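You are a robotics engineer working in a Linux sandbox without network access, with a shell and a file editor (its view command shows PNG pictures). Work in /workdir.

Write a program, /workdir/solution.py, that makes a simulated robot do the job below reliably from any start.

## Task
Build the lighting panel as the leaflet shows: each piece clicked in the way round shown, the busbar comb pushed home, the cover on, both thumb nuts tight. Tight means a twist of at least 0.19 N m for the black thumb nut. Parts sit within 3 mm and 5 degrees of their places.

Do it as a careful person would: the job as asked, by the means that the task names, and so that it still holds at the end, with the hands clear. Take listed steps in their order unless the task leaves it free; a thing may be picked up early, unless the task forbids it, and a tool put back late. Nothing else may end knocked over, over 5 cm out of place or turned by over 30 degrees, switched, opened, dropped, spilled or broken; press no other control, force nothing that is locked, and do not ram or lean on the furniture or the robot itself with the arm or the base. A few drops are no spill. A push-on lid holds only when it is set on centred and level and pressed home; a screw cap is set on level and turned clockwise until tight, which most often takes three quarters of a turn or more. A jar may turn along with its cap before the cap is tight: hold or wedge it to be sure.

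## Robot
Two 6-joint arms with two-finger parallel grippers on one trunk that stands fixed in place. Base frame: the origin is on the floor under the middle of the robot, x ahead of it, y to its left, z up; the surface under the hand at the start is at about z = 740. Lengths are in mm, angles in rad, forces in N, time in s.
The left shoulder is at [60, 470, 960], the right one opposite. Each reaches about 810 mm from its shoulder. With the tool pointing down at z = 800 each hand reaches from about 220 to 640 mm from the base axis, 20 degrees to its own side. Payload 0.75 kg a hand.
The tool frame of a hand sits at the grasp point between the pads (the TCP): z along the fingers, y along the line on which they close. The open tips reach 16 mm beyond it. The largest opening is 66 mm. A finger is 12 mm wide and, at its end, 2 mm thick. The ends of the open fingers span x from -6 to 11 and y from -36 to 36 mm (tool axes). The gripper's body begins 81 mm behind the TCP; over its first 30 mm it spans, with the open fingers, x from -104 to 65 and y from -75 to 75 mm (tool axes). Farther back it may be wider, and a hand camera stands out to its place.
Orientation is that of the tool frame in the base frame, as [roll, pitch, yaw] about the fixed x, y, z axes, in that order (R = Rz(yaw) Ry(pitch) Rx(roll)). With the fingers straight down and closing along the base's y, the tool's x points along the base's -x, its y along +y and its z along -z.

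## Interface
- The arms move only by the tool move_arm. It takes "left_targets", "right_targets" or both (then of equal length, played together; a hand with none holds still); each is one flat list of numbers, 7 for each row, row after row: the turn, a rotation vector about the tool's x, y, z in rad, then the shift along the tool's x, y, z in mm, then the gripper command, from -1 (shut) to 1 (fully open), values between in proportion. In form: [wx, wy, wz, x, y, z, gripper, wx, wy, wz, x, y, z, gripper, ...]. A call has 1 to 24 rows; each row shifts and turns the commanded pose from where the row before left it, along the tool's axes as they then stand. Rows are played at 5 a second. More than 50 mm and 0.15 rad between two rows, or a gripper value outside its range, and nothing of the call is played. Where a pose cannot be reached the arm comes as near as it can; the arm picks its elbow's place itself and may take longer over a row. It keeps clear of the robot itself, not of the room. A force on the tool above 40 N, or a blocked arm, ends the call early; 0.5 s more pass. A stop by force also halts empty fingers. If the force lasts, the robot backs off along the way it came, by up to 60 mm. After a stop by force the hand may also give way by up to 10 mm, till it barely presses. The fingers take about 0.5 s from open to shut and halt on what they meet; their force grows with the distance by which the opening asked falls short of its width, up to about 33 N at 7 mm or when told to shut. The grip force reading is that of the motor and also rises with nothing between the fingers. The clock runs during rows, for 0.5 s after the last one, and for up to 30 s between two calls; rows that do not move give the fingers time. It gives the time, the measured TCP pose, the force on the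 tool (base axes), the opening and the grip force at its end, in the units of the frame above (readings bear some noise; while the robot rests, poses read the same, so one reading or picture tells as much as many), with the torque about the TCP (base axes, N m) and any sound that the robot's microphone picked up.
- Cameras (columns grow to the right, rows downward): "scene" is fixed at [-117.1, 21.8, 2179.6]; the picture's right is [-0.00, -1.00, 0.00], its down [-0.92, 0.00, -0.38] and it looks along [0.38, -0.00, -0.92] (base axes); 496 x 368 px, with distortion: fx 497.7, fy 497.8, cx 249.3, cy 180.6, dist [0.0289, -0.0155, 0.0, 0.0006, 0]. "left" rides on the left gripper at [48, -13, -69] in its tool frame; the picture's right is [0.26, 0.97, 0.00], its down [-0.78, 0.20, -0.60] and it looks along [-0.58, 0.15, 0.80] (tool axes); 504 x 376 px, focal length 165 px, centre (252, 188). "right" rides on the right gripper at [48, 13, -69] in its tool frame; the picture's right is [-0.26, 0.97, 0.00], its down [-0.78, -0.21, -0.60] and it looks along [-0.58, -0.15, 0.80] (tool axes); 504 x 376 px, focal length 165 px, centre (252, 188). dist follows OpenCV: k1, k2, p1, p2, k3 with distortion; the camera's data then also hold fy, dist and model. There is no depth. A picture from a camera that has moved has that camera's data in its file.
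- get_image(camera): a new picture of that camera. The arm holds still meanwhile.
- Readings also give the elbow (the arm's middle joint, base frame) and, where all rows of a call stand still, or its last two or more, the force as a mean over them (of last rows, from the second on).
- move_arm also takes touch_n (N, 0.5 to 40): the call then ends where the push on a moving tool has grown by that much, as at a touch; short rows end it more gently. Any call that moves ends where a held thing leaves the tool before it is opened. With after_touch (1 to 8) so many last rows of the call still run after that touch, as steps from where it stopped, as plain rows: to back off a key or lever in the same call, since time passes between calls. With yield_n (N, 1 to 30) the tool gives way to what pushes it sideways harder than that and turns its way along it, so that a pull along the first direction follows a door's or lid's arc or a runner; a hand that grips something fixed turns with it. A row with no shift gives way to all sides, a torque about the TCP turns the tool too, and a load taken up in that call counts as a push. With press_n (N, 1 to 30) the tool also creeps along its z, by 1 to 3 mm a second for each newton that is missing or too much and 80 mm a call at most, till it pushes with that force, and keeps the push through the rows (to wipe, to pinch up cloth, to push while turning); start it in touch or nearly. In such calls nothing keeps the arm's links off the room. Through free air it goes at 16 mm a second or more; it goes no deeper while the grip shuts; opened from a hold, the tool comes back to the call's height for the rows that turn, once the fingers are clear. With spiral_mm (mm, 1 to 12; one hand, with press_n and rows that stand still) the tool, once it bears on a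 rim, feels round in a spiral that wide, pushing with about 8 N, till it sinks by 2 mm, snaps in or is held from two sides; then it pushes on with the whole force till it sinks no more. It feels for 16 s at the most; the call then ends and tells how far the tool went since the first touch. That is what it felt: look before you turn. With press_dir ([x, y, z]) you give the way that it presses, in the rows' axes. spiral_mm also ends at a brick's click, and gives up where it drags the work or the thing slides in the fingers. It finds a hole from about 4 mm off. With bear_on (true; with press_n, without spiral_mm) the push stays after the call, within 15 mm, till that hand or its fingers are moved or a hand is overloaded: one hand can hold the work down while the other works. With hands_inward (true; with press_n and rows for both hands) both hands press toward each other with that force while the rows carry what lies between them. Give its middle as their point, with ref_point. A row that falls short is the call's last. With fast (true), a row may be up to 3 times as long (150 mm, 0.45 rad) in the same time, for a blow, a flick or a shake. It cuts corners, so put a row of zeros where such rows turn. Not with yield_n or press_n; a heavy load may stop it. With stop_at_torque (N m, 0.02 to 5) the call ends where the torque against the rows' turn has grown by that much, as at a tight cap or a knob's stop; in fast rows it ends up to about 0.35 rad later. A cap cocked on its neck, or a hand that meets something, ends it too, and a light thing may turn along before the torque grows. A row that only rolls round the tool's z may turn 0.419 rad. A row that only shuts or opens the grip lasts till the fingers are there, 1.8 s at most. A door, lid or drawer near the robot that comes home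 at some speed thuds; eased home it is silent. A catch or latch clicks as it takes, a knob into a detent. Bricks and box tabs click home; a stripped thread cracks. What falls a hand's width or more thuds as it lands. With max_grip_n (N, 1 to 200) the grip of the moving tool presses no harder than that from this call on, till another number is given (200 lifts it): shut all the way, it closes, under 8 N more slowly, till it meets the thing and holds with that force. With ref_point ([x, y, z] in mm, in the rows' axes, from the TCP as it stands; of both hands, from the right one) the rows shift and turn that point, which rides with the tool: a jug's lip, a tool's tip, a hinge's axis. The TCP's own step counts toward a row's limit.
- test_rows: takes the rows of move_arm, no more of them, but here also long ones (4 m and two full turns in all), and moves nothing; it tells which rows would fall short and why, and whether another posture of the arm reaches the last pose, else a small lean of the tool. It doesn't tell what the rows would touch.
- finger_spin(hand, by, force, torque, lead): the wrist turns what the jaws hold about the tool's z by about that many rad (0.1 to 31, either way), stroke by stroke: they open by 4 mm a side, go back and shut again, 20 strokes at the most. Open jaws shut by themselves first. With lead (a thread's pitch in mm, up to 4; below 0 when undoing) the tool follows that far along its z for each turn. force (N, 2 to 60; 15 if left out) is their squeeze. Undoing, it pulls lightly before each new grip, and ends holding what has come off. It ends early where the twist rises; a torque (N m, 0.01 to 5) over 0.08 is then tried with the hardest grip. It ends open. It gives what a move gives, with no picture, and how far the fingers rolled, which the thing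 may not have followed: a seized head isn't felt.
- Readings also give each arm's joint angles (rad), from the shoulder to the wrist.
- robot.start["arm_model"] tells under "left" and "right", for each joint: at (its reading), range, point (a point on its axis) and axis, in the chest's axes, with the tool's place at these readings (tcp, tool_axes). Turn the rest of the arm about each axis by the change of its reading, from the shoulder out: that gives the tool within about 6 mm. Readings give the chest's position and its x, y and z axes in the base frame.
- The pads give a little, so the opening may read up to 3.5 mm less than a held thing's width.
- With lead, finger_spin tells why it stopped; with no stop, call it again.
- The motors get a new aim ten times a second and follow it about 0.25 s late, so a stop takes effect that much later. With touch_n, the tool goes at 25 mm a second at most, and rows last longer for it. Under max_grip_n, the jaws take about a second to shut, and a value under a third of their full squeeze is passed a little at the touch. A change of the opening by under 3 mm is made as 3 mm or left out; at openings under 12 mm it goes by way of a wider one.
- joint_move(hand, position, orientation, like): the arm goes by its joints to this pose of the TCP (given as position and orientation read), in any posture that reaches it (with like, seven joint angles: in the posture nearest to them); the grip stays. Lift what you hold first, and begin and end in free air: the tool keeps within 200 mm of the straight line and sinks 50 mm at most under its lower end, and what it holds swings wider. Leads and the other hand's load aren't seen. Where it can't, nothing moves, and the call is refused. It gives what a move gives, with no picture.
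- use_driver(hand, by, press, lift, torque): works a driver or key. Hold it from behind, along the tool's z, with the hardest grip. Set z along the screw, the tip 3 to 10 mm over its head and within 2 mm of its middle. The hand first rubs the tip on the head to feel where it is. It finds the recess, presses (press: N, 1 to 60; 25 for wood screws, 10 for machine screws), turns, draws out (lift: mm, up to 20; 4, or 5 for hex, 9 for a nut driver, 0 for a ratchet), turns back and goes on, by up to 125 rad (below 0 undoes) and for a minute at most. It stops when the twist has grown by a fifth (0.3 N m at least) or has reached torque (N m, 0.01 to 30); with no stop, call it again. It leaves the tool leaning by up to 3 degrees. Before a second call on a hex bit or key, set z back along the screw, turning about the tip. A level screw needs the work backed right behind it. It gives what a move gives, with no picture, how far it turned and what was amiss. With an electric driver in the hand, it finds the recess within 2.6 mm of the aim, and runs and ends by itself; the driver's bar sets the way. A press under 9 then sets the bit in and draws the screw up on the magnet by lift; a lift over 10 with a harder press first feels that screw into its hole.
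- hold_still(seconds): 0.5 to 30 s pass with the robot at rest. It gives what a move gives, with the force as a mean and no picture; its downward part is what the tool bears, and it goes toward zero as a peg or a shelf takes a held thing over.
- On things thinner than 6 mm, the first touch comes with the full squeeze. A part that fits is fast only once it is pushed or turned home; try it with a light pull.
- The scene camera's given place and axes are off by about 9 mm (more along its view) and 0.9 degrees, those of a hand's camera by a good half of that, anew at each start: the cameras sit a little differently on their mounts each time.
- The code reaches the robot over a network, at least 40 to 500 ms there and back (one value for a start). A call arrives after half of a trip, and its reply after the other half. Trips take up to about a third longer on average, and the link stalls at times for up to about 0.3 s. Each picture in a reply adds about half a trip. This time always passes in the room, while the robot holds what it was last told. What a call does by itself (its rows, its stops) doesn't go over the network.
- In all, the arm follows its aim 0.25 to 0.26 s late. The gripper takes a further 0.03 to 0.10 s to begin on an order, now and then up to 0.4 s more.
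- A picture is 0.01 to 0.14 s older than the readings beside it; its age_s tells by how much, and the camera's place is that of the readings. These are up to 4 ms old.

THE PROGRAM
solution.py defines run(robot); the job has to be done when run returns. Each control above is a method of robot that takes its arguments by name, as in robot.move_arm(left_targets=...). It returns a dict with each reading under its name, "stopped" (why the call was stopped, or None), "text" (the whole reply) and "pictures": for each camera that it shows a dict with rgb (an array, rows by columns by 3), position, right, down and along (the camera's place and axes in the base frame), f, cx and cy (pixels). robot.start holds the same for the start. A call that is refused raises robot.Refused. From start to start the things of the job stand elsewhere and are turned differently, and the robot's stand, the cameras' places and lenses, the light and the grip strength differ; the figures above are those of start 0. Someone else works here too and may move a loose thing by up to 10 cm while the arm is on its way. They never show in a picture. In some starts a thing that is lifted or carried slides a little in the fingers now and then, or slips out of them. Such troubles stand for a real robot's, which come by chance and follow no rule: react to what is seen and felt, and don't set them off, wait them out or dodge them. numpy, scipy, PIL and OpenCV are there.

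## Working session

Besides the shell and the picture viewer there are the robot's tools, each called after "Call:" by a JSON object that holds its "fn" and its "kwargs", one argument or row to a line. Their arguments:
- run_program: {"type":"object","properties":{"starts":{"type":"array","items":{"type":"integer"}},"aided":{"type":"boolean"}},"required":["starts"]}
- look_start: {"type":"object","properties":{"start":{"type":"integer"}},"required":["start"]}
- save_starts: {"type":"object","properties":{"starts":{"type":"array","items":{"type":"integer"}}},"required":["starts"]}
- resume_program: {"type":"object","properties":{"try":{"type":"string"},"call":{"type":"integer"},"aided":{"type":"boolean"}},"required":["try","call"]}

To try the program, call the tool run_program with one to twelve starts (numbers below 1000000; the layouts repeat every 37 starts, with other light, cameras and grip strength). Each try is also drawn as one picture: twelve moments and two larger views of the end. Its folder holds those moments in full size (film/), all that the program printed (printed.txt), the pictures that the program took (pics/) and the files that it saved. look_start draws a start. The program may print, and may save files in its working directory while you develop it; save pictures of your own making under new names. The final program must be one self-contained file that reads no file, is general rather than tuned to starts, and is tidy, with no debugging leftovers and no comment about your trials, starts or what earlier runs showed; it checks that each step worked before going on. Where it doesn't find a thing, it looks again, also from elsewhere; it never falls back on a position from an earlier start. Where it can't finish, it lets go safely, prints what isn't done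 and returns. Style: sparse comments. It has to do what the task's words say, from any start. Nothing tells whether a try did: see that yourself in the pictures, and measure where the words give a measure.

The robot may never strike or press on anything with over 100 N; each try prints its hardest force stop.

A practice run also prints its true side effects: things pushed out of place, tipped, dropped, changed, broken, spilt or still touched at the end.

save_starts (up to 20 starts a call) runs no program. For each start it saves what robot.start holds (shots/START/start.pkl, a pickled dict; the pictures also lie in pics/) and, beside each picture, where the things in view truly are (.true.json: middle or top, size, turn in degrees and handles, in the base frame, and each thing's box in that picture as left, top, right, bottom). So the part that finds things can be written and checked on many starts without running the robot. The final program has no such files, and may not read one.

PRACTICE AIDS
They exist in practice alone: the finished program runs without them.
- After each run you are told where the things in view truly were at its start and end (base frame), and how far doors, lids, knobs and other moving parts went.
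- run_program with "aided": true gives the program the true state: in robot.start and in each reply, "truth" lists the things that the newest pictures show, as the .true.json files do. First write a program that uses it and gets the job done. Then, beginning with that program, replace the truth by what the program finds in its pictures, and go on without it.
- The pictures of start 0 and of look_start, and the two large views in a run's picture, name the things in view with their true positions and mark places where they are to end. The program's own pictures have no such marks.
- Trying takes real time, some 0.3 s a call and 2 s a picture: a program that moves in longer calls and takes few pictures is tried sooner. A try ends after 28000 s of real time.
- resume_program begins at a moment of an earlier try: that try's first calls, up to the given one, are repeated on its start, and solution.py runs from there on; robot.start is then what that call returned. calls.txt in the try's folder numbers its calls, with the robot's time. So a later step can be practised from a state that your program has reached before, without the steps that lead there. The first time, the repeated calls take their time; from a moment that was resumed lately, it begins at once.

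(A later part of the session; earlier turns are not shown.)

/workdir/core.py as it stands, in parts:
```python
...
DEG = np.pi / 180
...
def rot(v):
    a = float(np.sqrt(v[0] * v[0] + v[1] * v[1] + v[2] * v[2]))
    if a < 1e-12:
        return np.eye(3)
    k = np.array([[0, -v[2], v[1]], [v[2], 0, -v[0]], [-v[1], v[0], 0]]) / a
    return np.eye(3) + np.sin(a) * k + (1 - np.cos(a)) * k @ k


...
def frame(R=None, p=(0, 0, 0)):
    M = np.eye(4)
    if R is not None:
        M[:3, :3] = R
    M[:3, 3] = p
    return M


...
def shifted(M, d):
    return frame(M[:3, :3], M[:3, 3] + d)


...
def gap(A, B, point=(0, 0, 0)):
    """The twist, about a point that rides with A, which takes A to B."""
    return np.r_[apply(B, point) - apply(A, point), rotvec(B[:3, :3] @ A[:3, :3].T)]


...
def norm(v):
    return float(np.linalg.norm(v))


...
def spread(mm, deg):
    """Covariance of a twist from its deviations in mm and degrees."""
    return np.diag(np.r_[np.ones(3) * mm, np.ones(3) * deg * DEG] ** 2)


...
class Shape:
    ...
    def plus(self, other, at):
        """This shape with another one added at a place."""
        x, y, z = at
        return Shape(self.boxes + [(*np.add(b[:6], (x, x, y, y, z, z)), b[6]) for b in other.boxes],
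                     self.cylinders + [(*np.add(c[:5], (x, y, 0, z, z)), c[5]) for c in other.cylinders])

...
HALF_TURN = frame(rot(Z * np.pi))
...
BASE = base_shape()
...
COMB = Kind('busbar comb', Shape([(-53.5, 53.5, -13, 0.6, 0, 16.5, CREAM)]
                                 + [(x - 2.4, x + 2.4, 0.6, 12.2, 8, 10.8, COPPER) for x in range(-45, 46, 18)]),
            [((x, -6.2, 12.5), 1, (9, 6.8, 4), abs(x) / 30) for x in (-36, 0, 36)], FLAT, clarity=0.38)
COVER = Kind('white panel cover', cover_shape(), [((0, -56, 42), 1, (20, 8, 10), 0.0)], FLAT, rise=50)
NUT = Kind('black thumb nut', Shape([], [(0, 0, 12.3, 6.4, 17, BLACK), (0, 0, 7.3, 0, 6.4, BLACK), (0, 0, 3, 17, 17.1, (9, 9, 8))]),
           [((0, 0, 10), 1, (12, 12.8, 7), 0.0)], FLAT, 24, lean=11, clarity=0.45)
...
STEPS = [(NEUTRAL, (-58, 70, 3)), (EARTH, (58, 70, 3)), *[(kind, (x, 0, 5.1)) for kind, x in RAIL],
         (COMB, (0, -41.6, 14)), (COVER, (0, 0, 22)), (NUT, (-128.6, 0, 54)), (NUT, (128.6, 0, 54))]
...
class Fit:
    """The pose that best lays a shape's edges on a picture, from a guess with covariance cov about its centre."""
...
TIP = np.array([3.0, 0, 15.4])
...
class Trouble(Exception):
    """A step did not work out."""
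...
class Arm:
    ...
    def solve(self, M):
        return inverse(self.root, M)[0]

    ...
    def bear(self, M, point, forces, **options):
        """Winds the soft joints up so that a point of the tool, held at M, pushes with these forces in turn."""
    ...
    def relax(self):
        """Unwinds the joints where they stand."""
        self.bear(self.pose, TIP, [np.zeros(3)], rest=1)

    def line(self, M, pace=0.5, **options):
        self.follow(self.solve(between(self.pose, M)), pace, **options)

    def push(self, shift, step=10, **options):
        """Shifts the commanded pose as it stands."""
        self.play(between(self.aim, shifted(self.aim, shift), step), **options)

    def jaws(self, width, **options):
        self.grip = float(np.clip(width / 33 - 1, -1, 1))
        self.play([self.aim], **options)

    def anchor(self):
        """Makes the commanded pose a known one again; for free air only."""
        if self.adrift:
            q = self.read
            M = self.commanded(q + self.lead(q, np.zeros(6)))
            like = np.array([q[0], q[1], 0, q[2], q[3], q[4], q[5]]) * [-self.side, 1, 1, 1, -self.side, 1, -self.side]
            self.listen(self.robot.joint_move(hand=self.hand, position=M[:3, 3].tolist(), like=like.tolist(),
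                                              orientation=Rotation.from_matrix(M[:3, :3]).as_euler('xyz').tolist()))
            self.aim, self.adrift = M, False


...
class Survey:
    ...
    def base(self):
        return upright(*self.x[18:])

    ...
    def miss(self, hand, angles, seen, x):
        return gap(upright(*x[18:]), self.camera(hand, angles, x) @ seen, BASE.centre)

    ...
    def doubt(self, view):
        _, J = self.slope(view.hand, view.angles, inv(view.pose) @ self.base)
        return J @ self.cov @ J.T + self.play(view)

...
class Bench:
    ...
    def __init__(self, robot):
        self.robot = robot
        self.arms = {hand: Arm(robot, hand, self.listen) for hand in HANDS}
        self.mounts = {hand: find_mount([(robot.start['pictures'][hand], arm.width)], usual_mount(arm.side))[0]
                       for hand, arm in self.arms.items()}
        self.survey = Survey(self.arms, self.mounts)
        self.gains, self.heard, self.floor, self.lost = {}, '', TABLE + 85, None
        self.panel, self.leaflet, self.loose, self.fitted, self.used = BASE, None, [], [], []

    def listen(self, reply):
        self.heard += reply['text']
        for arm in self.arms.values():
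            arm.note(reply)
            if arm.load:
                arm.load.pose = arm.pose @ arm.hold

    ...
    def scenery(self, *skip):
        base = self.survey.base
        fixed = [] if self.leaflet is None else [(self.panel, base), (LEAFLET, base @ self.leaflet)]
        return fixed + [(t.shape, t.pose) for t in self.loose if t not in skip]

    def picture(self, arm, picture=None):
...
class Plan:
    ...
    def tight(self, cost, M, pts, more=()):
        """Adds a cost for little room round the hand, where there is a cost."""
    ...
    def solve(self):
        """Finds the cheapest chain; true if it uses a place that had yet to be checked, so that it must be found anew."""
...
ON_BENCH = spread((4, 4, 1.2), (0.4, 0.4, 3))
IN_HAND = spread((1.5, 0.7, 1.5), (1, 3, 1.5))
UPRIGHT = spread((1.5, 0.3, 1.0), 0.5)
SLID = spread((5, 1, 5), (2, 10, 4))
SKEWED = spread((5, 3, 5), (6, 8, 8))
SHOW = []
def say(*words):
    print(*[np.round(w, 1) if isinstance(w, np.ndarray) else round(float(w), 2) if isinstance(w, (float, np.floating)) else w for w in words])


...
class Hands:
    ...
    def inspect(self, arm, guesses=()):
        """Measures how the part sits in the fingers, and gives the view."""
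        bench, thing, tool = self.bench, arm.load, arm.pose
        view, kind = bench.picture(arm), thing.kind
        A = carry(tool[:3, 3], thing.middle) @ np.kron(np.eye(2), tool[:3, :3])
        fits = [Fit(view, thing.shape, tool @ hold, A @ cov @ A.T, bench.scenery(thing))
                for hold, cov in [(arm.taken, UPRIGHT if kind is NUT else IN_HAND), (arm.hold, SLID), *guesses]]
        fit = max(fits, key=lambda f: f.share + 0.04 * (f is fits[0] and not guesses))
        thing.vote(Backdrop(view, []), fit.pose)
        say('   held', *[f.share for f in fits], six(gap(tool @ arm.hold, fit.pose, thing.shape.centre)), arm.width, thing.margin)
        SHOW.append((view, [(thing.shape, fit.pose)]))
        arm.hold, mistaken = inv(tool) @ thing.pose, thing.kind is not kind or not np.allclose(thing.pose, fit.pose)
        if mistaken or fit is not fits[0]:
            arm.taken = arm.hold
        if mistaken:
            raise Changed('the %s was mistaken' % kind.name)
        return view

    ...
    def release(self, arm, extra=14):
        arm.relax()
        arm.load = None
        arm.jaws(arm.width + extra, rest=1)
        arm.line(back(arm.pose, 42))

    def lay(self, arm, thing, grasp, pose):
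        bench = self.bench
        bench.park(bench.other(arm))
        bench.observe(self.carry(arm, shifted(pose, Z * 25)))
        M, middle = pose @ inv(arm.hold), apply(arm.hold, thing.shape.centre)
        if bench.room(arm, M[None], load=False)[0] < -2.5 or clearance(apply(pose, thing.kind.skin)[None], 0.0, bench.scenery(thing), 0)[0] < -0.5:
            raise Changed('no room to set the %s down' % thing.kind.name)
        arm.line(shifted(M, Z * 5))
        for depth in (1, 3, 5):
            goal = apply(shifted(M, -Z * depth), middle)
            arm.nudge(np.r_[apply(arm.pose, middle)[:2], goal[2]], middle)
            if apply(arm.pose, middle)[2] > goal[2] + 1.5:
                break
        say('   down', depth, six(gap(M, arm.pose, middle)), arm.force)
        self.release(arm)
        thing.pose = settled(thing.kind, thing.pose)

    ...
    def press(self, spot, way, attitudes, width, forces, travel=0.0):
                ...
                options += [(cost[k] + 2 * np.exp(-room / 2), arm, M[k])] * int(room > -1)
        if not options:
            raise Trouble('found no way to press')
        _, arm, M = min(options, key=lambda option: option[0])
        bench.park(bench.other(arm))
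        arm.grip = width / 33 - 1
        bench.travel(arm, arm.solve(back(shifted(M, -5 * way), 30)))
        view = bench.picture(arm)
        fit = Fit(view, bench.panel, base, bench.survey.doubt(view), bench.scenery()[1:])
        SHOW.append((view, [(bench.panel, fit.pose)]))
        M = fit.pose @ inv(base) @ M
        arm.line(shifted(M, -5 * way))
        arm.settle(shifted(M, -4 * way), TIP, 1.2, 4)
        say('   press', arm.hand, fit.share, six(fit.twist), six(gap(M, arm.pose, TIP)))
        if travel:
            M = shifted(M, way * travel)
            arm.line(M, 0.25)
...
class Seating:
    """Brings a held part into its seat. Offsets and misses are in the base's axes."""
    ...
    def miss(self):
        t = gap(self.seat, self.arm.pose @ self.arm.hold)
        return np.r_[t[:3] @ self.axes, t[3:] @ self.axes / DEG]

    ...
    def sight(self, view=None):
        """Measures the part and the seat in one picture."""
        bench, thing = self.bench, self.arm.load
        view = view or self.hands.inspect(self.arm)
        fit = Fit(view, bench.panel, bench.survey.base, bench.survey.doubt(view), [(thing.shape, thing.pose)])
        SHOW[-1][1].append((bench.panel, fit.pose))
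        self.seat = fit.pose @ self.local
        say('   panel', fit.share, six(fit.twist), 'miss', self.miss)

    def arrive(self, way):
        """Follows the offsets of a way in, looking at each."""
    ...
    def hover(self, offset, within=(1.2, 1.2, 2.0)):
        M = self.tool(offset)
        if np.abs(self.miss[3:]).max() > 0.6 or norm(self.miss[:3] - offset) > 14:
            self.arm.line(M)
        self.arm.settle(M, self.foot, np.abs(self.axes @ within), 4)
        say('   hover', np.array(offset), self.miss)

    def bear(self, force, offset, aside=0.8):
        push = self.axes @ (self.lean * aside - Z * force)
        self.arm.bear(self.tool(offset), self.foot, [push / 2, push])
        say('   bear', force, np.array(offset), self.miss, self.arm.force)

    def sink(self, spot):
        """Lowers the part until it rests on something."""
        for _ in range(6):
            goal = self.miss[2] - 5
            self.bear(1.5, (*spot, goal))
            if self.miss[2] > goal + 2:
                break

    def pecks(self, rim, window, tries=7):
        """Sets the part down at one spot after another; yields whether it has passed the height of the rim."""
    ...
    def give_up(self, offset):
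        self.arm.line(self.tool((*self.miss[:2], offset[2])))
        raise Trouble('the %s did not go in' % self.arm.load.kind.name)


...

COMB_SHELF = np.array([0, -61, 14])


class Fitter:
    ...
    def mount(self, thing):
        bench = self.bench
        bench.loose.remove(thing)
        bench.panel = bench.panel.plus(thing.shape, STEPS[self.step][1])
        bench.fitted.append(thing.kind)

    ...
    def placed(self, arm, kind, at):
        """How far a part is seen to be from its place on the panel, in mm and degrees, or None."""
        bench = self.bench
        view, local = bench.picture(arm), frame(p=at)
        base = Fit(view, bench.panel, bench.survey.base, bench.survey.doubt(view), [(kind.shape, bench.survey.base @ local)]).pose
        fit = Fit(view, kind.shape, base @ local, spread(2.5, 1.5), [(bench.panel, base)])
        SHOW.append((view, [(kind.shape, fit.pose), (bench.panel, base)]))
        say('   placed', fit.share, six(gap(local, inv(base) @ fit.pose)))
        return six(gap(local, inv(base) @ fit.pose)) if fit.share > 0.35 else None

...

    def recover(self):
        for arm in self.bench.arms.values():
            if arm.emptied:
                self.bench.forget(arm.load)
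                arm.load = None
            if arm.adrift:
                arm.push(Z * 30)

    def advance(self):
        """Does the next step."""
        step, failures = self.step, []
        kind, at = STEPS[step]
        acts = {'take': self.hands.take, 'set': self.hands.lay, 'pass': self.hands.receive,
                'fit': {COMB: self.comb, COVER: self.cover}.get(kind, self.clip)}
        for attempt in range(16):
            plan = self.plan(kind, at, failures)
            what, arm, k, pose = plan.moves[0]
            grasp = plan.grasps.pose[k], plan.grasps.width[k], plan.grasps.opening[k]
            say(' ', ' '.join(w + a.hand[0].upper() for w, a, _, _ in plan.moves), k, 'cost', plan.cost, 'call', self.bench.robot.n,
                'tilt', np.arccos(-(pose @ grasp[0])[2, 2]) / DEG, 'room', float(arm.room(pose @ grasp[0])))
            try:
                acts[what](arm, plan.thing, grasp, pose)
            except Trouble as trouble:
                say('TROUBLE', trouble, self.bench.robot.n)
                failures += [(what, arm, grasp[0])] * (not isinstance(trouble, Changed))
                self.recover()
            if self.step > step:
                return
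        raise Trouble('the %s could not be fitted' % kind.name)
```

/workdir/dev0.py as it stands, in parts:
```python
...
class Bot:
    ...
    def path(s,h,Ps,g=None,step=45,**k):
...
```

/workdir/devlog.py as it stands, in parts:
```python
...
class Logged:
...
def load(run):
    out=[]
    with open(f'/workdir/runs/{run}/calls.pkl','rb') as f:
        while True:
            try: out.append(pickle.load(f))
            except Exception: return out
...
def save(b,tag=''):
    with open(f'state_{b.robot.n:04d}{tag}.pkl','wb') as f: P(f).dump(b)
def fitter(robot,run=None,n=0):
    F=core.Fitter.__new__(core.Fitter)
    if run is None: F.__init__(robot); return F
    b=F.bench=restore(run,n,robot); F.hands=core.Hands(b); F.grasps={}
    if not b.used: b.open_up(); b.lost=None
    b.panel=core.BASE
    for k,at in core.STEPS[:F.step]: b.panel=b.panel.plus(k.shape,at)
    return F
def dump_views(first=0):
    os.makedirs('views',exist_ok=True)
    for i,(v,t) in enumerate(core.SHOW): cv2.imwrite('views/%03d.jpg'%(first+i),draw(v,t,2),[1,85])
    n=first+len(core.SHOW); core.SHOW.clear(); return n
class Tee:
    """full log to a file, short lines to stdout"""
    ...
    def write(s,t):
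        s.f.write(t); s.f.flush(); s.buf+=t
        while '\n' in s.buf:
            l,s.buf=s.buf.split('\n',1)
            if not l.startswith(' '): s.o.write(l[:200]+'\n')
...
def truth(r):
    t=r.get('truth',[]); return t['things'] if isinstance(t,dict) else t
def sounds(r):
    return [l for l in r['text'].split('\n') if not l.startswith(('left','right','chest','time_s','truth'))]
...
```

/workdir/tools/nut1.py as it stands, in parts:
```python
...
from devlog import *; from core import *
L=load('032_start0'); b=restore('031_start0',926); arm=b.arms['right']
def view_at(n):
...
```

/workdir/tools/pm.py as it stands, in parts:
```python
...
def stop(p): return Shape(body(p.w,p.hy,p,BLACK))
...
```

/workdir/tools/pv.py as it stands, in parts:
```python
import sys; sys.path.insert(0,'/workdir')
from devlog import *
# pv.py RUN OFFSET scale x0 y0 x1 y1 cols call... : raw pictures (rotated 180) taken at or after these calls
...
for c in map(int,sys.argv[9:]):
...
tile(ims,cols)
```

```bash
cd /workdir && cat runs/038_start0/log.txt | cut -c1-330
```

```text
  back [] [126.0] q6 -1.199 lag -0.001 32.7 -0.07 0.2
  shut [] [127.0] q6 -1.203 lag 0.003 24.4 -0.06 33.5
  t0 [] [124.0] q6 -1.122 lag 0.022 24.4 0.13 33.3
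  t1 [] [124.0] q6 -1.016 lag 0.016 23.4 0.03 32.7
  t2 [] [120.0] q6 -0.914 lag 0.014 23.4 0.08 33.1
  t3 [] [115.0] q6 -0.818 lag 0.018 23.1 0.16 33.3
  t4 [] [110.0] q6 -0.718 lag 0.018 23.1 0.24 33.0
  t5 [] [104.0] q6 -0.618 lag 0.018 23.1 0.22 33.3
  t6 [] [100.0] q6 -0.526 lag 0.026 23.1 0.33 32.6
  t7 [] [95.0] q6 -0.427 lag 0.027 23.1 0.38 32.9
  t8 [] [91.0] q6 -0.333 lag 0.033 23.1 0.47 33.1
  back [] [91.0] q6 -1.174 lag 0.006 33.3 -0.05 0.1
  shut [] [91.0] q6 -1.174 lag 0.007 23.1 -0.01 33.1
  t0 [] [90.0] q6 -1.100 lag 0.032 23.4 0.44 33.1
  t1 [] [87.0] q6 -1.000 lag 0.033 23.4 0.52 33.2
  t2 [] [86.0] q6 -0.894 lag 0.026 24.1 0.44 32.6
  t3 [] [86.0] q6 -0.789 lag 0.022 24.4 0.36 32.5
  t4 [] [86.0] q6 -0.688 lag 0.021 24.4 0.21 32.8
  t5 [] [86.0] q6 -0.584 lag 0.017 23.8 0.19 32.9
  t6 [] [86.0] q6 -0.492 lag 0.025 23.1 0.17 32.9
  t7 [] [85.0] q6 -0.394 lag 0.027 22.4 0.36 32.9
  t8 [] [85.0] q6 -0.288 lag 0.021 22.4 0.31 32.7
  back [] [85.0] q6 -1.189 lag 0.009 33.7 -0.06 0.0
  shut [] [85.0] q6 -1.188 lag 0.009 23.8 -0.06 33.2
  t0 [] [85.0] q6 -1.101 lag 0.022 23.1 0.19 32.7
  t1 [] [85.0] q6 -1.000 lag 0.020 23.1 0.36 32.4
  t2 [] [85.0] q6 -0.909 lag 0.029 23.4 0.43 32.8
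  t3 [] [84.0] q6 -0.805 lag 0.026 23.8 0.36 33.0
  t4 [] [84.0] q6 -0.703 lag 0.024 23.4 0.27 32.9
  t5 [] [84.0] q6 -0.600 lag 0.021 22.4 0.16 33.0
  t6 [] [84.0] q6 -0.505 lag 0.025 21.8 0.3 32.9
  t7 [] [84.0] q6 -0.408 lag 0.028 21.4 0.41 33.1
  t8 [] [83.0] q6 -0.307 lag 0.027 21.4 0.49 33.0
call 1125
```

```bash
cd /workdir
cat > solution.py <<'E'
import sys; sys.path.insert(0,'/workdir')
from core import *
from devlog import *
FROM=('033_start0',946)
def run(robot):
    robot=Logged(robot); Tee(); F=fitter(robot,*FROM); b=F.bench
    def nut(r): return [(t['centre'],t['yaw'],t['tilt']) for t in truth(r) if 'nut' in t['name'] and t['centre'][2]>760]
    try:
        arm=b.arms['right']; s=Seating(F.hands,arm,b.survey.base@frame(p=STEPS[15][1])@HALF_TURN); s.sight()
        def rep(tag): r=robot.last; print(' ',tag,sounds(r),nut(r),arm.width,s.miss,r.get('time_s'),arm.force)
        for off in ((0,0),(-1,0),(2,2),(-1.5,-2),(4,0),(1.5,-0.7)):
            s.hover((*off,22)); s.hover((*off,17.5),(.7,.7,2)); s.sink(off); s.arm.relax(); rep('on')
            b.listen(robot.move_arm(right_targets=[0,0,0,0,0,0,-1]*2,press_n=6,spiral_mm=4)); rep('spiral')
            arm.adrift=True; arm.aim=arm.told; arm.push(Z*25); rep('up'); arm.anchor()
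    except Exception: print('FAILED',traceback.format_exc()[-900:].replace('\n ','\n.'))
    dump_views(0); print('call',robot.n)
E
```

```text
(no output)
```

Call:
{"fn": "resume_program", "kwargs": {
  "try": "033_start0",
  "call": 946,
  "aided": true
}}

```text
start 0: the program ran to its end; ended at 2034 s after 70 calls; force stops 0; side effects: lb nut2 is still touched; picture: runs/039_start0/film.png
truly, at the start (base frame, mm): busbar comb middle [332.0, 77.0, 748.0], turned 89.0 degrees; white panel cover middle [408.0, 410.0, 766.0], turned -91.0 degrees; blue neutral bar middle [574.0, 322.0, 748.0], turned -150.0 degrees; green earth bar middle [698.0, 419.0, 748.0], turned -154.0 degrees; red main switch middle [504.0, -431.0, 758.0], turned 16.0 degrees; black earth leakage trip middle [407.0, -116.0, 758.0], turned -13.0 degrees; green breaker middle [367.0, -265.0, 778.0], turned -91.0 degrees; green breaker middle [597.0, -148.0, 778.0], turned -80.0 degrees; yellow breaker middle [398.0, -327.0, 778.0], turned -68.0 degrees; blue breaker middle [334.0, -210.0, 778.0], turned -81.0 degrees; blue breaker middle [521.0, -268.0, 778.0], turned -107.0 degrees; grey time switch middle [634.0, -293.0, 758.0], turned -170.0 degrees; white blanking piece middle [320.0, -61.0, 749.0], turned -166.0 degrees; black end stop middle [636.0, -68.0, 745.0], turned -52.0 degrees; black thumb nut middle [766.0, -360.0, 748.0], turned 75.0 degrees; black thumb nut middle [555.0, -335.0, 748.0], turned 175.0 degrees
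truly, at the end (base frame, mm): white panel cover middle [475.0, 76.0, 790.0], turned -90.0 degrees; red main switch middle [475.0, 165.0, 784.0], turned -90.0 degrees; black earth leakage trip middle [475.0, 129.0, 784.0], turned -90.0 degrees; green breaker middle [475.0, 102.0, 784.0], turned -90.0 degrees; green breaker middle [475.0, 84.0, 784.0], turned -90.0 degrees; yellow breaker middle [475.0, 66.0, 784.0], turned -90.0 degrees; blue breaker middle [475.0, 30.0, 784.0], turned -90.0 degrees; blue breaker middle [475.0, 48.0, 784.0], turned -90.0 degrees; grey time switch middle [475.0, 3.0, 782.0], turned -90.0 degrees; white blanking piece middle [475.0, -24.0, 779.0], turned 90.0 degrees; black thumb nut middle [766.0, -360.0, 748.0], turned 75.0 degrees; black thumb nut middle [479.0, -50.0, 820.0], turned 150.0 degrees; leaflet middle [825.0, 85.0, 873.0], turned -96.0 degrees
call 1016
```

```bash
cd /workdir && cat runs/039_start0/log.txt | grep -v '^   '| cut -c1-400
```

```text
  on [] [([476.0, -52.0, 817.0], 136.0, 4)] 24.8 [-0.83  1.21 14.65  0.38  0.52 -0.11] 1895.9 [5.1 4.7 4. ]
  spiral ['the right tool went since the first touch: [-2.7, -4.0, -8.4]', 'stopped in row 2 (right hand): it sank and bears again, or is held from two sides; the commanded pose is now the measured one'] [([475.0, -54.0, 808.0], 133.0, 0)] 25.1 [ 1.62  0.26  6.46  2.05  2.53 -0.29] 1908.8 [-5.2 -4.1 -2.9]
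  up [] [([472.0, -57.0, 819.0], 134.0, 1)] 24.8 [ 4.17 -2.9  17.01  1.14  1.68 -0.07] 1910.6 [ 1.4  0.7 -3.1]
  on [] [([476.0, -50.0, 816.0], 133.0, 3)] 24.8 [-2.57  1.2  14.16  0.32  0.4  -0.1 ] 1921.8 [-2.6 -1.2 -0.2]
  spiral ['the right tool went since the first touch: [1.8, 1.3, -5.5]', 'stopped in row 2 (right hand): it sank and bears again, or is held from two sides; the commanded pose is now the measured one'] [([481.0, -46.0, 811.0], 134.0, 2)] 24.8 [-6.64  5.77  8.38  1.26  1.54 -0.43] 1926.0 [-1.7 -1.3  1.4]
  up [] [([478.0, -48.0, 822.0], 134.0, 1)] 24.8 [-3.72  2.63 20.05  0.38  0.51 -0.11] 1927.8 [-0.7 -0.9 -3.2]
  on [] [([479.0, -52.0, 818.0], 134.0, 1)] 24.8 [ 0.25  4.08 15.56  0.31  0.29 -0.21] 1943.1 [ 2.2  2.8 -0.6]
  spiral ['the right tool went since the first touch: [3.3, 3.9, -5.8]', 'stopped in row 2 (right hand): it sank and bears again, or is held from two sides; the commanded pose is now the measured one'] [([484.0, -47.0, 811.0], 134.0, 2)] 24.8 [-5.66  9.52  8.51  0.93  1.05 -0.33] 1951.2 [1.9 1.2 2. ]
  up [] [([482.0, -51.0, 820.0], 134.0, 1)] 24.8 [-0.7   6.74 18.08 -0.06 -0.09 -0.35] 1953.1 [-0.6 -0.2 -3.5]
  on [] [([474.0, -50.0, 817.0], 134.0, 1)] 24.8 [-2.05 -1.29 14.38  0.07  0.13 -0.08] 1966.9 [6.5 5.1 2.9]
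  spiral ['the right tool went since the first touch: [-0.8, 0.6, -4.0]'] [([477.0, -46.0, 813.0], 137.0, 15)] 24.8 [-6.48  2.19 10.43  2.63  2.85  0.32] 1984.9 [14.2 14.3  4. ]
  up [] [([464.0, -56.0, 816.0], 141.0, 25)] 24.8 [  5.23 -10.86  13.04  -0.54  -0.28   0.67] 1986.7 [-0.2  0.5 -1.7]
  on [] [([476.0, -55.0, 818.0], 140.0, 25)] 24.8 [ 4.97  0.22 14.6  -0.08 -0.25 -0.07] 1995.1 [ 3.5  1.8 -0.2]
  spiral ['the right tool went since the first touch: [-2.4, -0.4, -8.6]', 'stopped in row 2 (right hand): it sank and bears again, or is held from two sides; the commanded pose is now the measured one'] [([475.0, -54.0, 810.0], 149.0, 6)] 23.4 [ 3.88 -0.58  6.    1.46  1.43  0.07] 2006.9 [-4.3 -3.5 -0.4]
  up [] [([471.0, -58.0, 819.0], 149.0, 5)] 23.4 [ 8.   -4.69 15.47  0.42  0.41  0.18] 2008.7 [ 0.6 -0.1 -3.8]
  on [] [([476.0, -52.0, 819.0], 149.0, 4)] 23.4 [ 1.57  0.29 14.88  0.06  0.02 -0.19] 2022.7 [ 2.3  1.6 -0.4]
  spiral ['the right tool went since the first touch: [3.1, 3.5, -6.1]', 'stopped in row 2 (right hand): it sank and bears again, or is held from two sides; the commanded pose is now the measured one'] [([482.0, -46.0, 811.0], 150.0, 3)] 23.1 [-4.9   6.33  7.01  0.94  1.16 -0.39] 2031.3 [-1.1 -0.9  1.4]
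  up [] [([478.0, -49.0, 820.0], 150.0, 2)] 23.1 [-0.94  2.87 15.79 -0.22  0.04 -0.22] 2033.1 [ 0.1 -0.8 -2.9]
call 1016
```

```bash
cd /workdir && python3 - <<'E'
from devlog import *
L=load('037_start0')
for i,(n,k,r) in enumerate(L):
    if r.get('stopped'): print(i,r['stopped']); print([ (round(L[j][2]['right_torque'][2],2)) for j in range(1,i) if L[j][0]=='move_arm' and 'stop_at_torque' in L[j][1]])
E
sed -n 1,3p runs/037_start0/calls.txt | cut -c1-200; python3 tools/pv.py 033_start0 926 5 190 150 320 260 3 938 941 944
```

```text
125 stopped in row 5 (right hand): the torque grew by the amount asked; the commanded pose is now the measured one
[0.05, 0.12, 0.09, 0.08, 0.08, 0.08, 0.06, 0.1, 0.05, 0.08, 0.06, 0.06, 0.05, 0.08, 0.12, 0.08, 0.09, 0.06, 0.05, 0.07, 0.07, 0.03, 0.01, 0.02, 0.09, 0.06, 0.07, 0.1, 0.07, 0.02, 0.03, 0.08, 0.04, 0.09, 0.06, 0.09, 0.05, 0.09, 0.07, 0.02]
1 2.2 s joint_move
2 6.6 s move_arm
3 7.4 s joint_move
```

View /workdir/v/a.png

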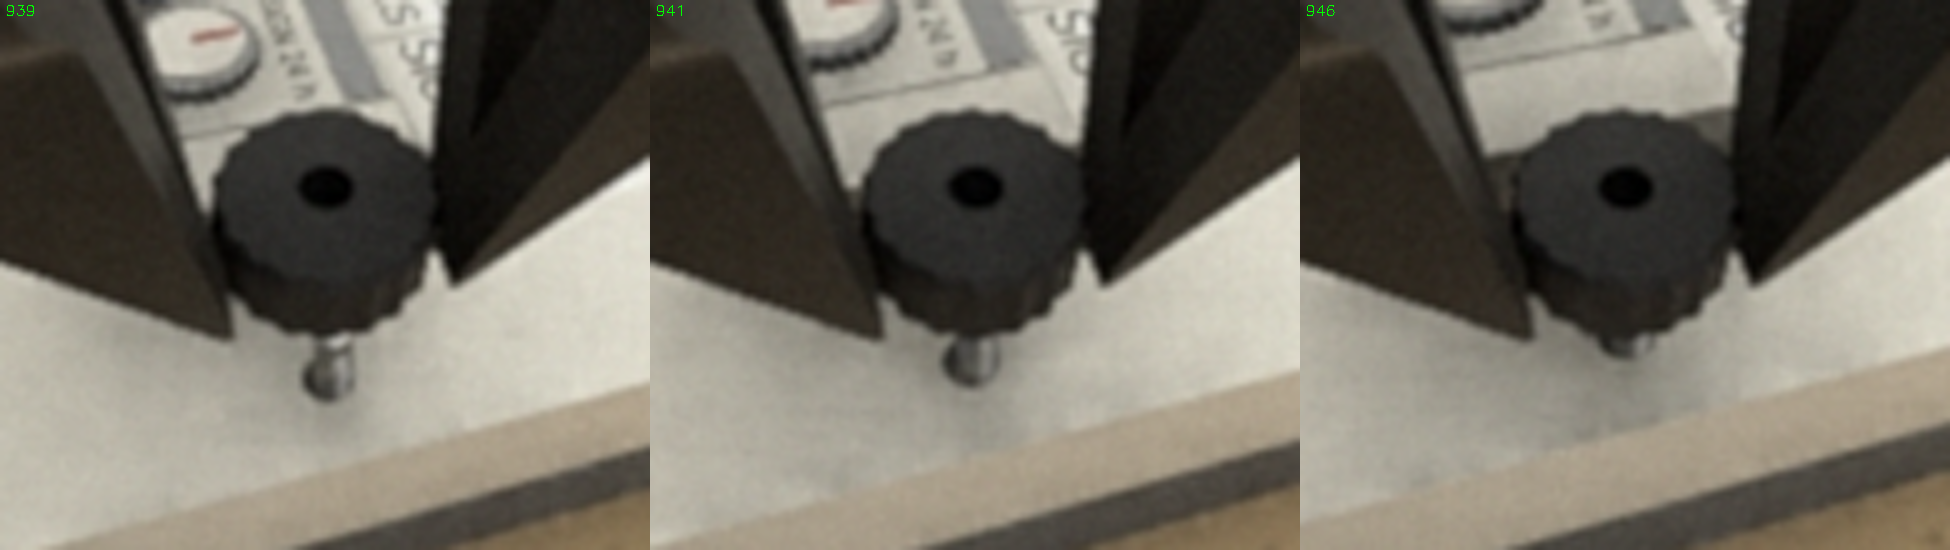

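```bash
cd /workdir && cat > tools/ed.py <<'E'
def sub(fn,a,b):
    fn='/workdir/'+fn; s=open(fn).read(); assert s.count(a)==1,(fn,a,s.count(a)); open(fn,'w').write(s.replace(a,b))
E
python3 - <<'E'
import sys; sys.path.insert(0,'tools')
from ed import sub
sub('src/50_arm.py','''    def anchor(self):''','''    def roll(self, by, step=0.2, **options):
        """Rolls about the tool's z; gives the torque against it at the end, or None after a stop."""
        n = int(abs(by) / step) + 1
        rows = [0, 0, float(by) / n, 0, 0, 0, self.grip] * n + [0, 0, 0, 0, 0, 0, self.grip] * 2
        reply = self.robot.move_arm(**{self.hand + '_targets': rows}, **options)
        self.listen(reply)
        self.aim = self.aim @ frame(rot(Z * by))
        if reply['stopped']:
            self.aim, self.adrift = self.told, True
            return None
        return -self.told[:3, 2] @ reply[self.hand + '_torque']

    def anchor(self):''')
sub('src/70_bench.py',"self.panel, self.leaflet, self.loose, self.fitted, self.used = BASE, None, [], [], []","self.panel, self.leaflet, self.lid, self.loose, self.fitted, self.used = BASE, None, None, [], [], []")
sub('src/70_bench.py',"""        return fixed + [(t.shape""","""        fixed += [] if self.lid is None else [(COVER.shape, base @ self.lid)]
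        return fixed + [(t.shape""")
sub('src/92_fit.py',"bench.survey.doubt(view), [(thing.shape, thing.pose)])","bench.survey.doubt(view), bench.scenery()[1:])")
sub('src/92_fit.py',"        bench, thing = self.bench, self.arm.load\n        view = view or","        bench = self.bench\n        view = view or")
sub('src/92_fit.py',"""        bench.panel = bench.panel.plus(thing.shape, STEPS[self.step][1])
""","""        if thing.kind is COVER:
            bench.lid = frame(p=STEPS[self.step][1])
        else:
            bench.panel = bench.panel.plus(thing.shape, STEPS[self.step][1])
""")
sub('src/92_fit.py',"""    def recover(self):""",'''    def nut(self, arm, thing, grasp, seat):
        seating = Seating(self.hands, arm, seat)
        seating.arrive([(0, 0, 36), (0, 0, 26)])
        self.thread(arm, seating)
        self.tighten(arm, shifted(arm.pose, Z * (1.5 - seating.miss[2])))
        self.hands.release(arm, 9)
        self.placed(arm, NUT, STEPS[self.step][1])
        self.mount(thing)

    def thread(self, arm, seating):
        """Sets the nut down and wriggles it until it drops over the stud."""
        for _ in seating.pecks(14.5, (0.8, 0.8), 24):
            for by in (0.4, -0.8, 0.4) * int(seating.miss[2] > 12):
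                arm.roll(by)
                say('   wriggle', seating.miss)
            if seating.miss[2] < 12 and norm(seating.miss[:2]) < 3.5:
                seating.sink(seating.miss[:2])
                if seating.miss[2] < 8.5:
                    return
        seating.give_up((0, 0, 36))

    def tighten(self, arm, M):
        """Runs the nut down in strokes short enough to pass the modules, then turns it by small steps until it is tight."""
        start, idle, twists = M @ frame(rot(Z * -SWEEP)), [0.06], []
        first = (arm.solve(start) - arm.offset)[5]
        arm.load, arm.adrift = None, True
        for stroke in range(80):
            arm.jaws(33, rest=1)
            arm.roll(first - arm.read[5], 0.35)
            if stroke % 8 == 0 or twists:
                arm.bear(start, TIP, [np.zeros(3)])
            arm.jaws(0, rest=0)
            if not 20 < arm.width < 28:
                raise Trouble('the nut is not on its stud')
            if not twists:
                twist = arm.roll(2 * SWEEP, stop_at_torque=0.2)
                say('   stroke', stroke, twist, arm.width, gap(M, arm.pose, TIP)[:3])
                if twist is not None and twist < np.median(idle) + 0.12:
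                    idle.append(twist)
                    continue
                arm.relax()
                twists = [0.0]
            while arm.read[5] < first + 2 * SWEEP - 0.05:
                twists.append((arm.roll(0.08) or 0) - np.median(idle))
                say('   twist', twists[-1], arm.width)
                if sorted(twists)[-2] > (0.26 if len(twists) < 30 else 0.22):
                    return
            twists *= int(len(twists) < 6 or max(twists) > 0.12)
        raise Trouble('the nut did not get tight')

    def recover(self):''')
sub('src/92_fit.py',"{COMB: self.comb, COVER: self.cover}","{COMB: self.comb, COVER: self.cover, NUT: self.nut}")
sub('src/92_fit.py',"COMB_SHELF = np.array([0, -61, 14])","COMB_SHELF = np.array([0, -61, 14])\nSWEEP = 27 * DEG")
sub('src/92_fit.py',"""bench.survey.doubt(view), [(kind.shape, bench.survey.base @ local)]).pose
        fit = Fit(view, kind.shape, base @ local, spread(2.5, 1.5), [(bench.panel, base)])""","""bench.survey.doubt(view), [*lid, (kind.shape, bench.survey.base @ local)]).pose
        fit = Fit(view, kind.shape, base @ local, spread(2.5, 1.5), [*lid, (bench.panel, base)])""")
sub('src/92_fit.py',"        view, local = bench.picture(arm), frame(p=at)\n","        view, local, lid = bench.picture(arm), frame(p=at), bench.scenery(*bench.loose)[2:]\n")
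sub('src/90_job.py',"[(arm.taken, UPRIGHT if kind is NUT else IN_HAND), (arm.hold, SLID), *guesses]]","[*zip((arm.taken, arm.hold), UPRIGHT if kind is NUT else IN_HAND), *guesses]]")
sub('src/90_job.py',"""IN_HAND = spread((1.5, 0.7, 1.5), (1, 3, 1.5))
UPRIGHT = spread((1.5, 0.3, 1.0), 0.5)
SLID = spread((5, 1, 5), (2, 10, 4))
""","""IN_HAND = spread((1.5, 0.7, 1.5), (1, 3, 1.5)), spread((5, 1, 5), (2, 10, 4))
UPRIGHT = spread((1.5, 0.3, 1.0), 0.3), spread((4, 0.3, 3), (0.3, 2, 0.3))
""")
sub('devlog.py',"    for k,at in core.STEPS[:F.step]: b.panel=b.panel.plus(k.shape,at)\n","    b.lid=None\n    for k,at in core.STEPS[:F.step]:\n        if k is core.COVER: b.lid=core.frame(p=at)\n        else: b.panel=b.panel.plus(k.shape,at)\n")
E
./build.sh; cat > solution.py <<'E'
import sys; sys.path.insert(0,'/workdir')
from core import *
from devlog import *
FROM=('031_start0',926)
def run(robot):
    robot=Logged(robot); Tee(); F=fitter(robot,*FROM); b=F.bench
    def nut(r): return [(t['centre'],t['yaw'],t['tilt']) for t in truth(r) if 'nut' in t['name'] and t['centre'][2]>760]
    thread=F.thread; first=[True]
    def many(arm,s):
        for i in range(7*first[0]):
            n=robot.n; thread(arm,s); print('  THREADED',robot.n-n,s.miss,nut(robot.last))
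            arm.relax(); arm.line(shifted(arm.pose,Z*18)); s.hover((0,0,26)); s.sight()
        first[0]=False; thread(arm,s); print('  THREADED',s.miss,nut(robot.last))
    F.thread=many
    try:
        F.advance(); save(b,'_15'); F.advance(); save(b,'_16')
    except Exception: print('FAILED',traceback.format_exc()[-900:].replace('\n ','\n.'))
    dump_views(0); print('call',robot.n)
E
```

```text
(no output)
```

Call:
{"fn": "resume_program", "kwargs": {
  "try": "031_start0",
  "call": 926,
  "aided": true
}}

```text
start 0: the program ran to its end; ended at 9207 s after 3447 calls; force stops 0; side effects: lb nut1 is still touched; picture: runs/040_start0/film.png
truly, at the start (base frame, mm): busbar comb middle [332.0, 77.0, 748.0], turned 89.0 degrees; white panel cover middle [408.0, 410.0, 766.0], turned -91.0 degrees; blue neutral bar middle [574.0, 322.0, 748.0], turned -150.0 degrees; green earth bar middle [698.0, 419.0, 748.0], turned -154.0 degrees; red main switch middle [504.0, -431.0, 758.0], turned 16.0 degrees; black earth leakage trip middle [407.0, -116.0, 758.0], turned -13.0 degrees; green breaker middle [367.0, -265.0, 778.0], turned -91.0 degrees; green breaker middle [597.0, -148.0, 778.0], turned -80.0 degrees; yellow breaker middle [398.0, -327.0, 778.0], turned -68.0 degrees; blue breaker middle [334.0, -210.0, 778.0], turned -81.0 degrees; blue breaker middle [521.0, -268.0, 778.0], turned -107.0 degrees; grey time switch middle [634.0, -293.0, 758.0], turned -170.0 degrees; white blanking piece middle [320.0, -61.0, 749.0], turned -166.0 degrees; black end stop middle [636.0, -68.0, 745.0], turned -52.0 degrees; black thumb nut middle [766.0, -360.0, 748.0], turned 75.0 degrees; black thumb nut middle [555.0, -335.0, 748.0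], turned 175.0 degrees
truly, at the end (base frame, mm): white panel cover middle [475.0, 76.0, 790.0], turned -90.0 degrees; red main switch middle [475.0, 165.0, 784.0], turned -90.0 degrees; black earth leakage trip middle [475.0, 129.0, 784.0], turned -90.0 degrees; green breaker middle [475.0, 102.0, 784.0], turned -90.0 degrees; green breaker middle [475.0, 84.0, 784.0], turned -90.0 degrees; yellow breaker middle [475.0, 66.0, 784.0], turned -90.0 degrees; blue breaker middle [475.0, 30.0, 784.0], turned -90.0 degrees; blue breaker middle [475.0, 48.0, 784.0], turned -90.0 degrees; grey time switch middle [475.0, 3.0, 782.0], turned -90.0 degrees; white blanking piece middle [475.0, -24.0, 779.0], turned 90.0 degrees; black thumb nut middle [473.0, 206.0, 837.0], turned 25.0 degrees; black thumb nut middle [475.0, 204.0, 808.0], turned -18.0 degrees; leaflet middle [825.0, 85.0, 873.0], turned -96.0 degrees
/workdir/core.py:2082: RuntimeWarning: invalid value encountered in arccos
  'tilt', np.arccos(-(pose @ grasp[0])[2, 2]) / DEG, 'room', float(arm.room(pose @ grasp[0])))
TROUBLE the left arm was stopped: stopped in row 4 (left hand): the held thing left the tool; the commanded pose is now the measured one 1005
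TROUBLE the black thumb nut did not go in 1749
TROUBLE the black thumb nut did not go in 2125
TROUBLE the black thumb nut did not go in 2530
TROUBLE the black thumb nut did not go in 3136
TROUBLE the black thumb nut did not go in 3520
TROUBLE the black thumb nut did not go in 3928
TROUBLE the black thumb nut did not go in 4373
FAILED Traceback (most recent call last):
. File "solution.py", line 16, in run
.   F.advance(); save(b,'_15'); F.advance(); save(b,'_16')
.   ~~~~~~~~~^^
. File "/workdir/core.py", line 2091, in advance
.   raise Trouble('the %s could not be fitted' % kind.name)
core.Trouble: the black thumb nut could not be fitted

call 4373
```

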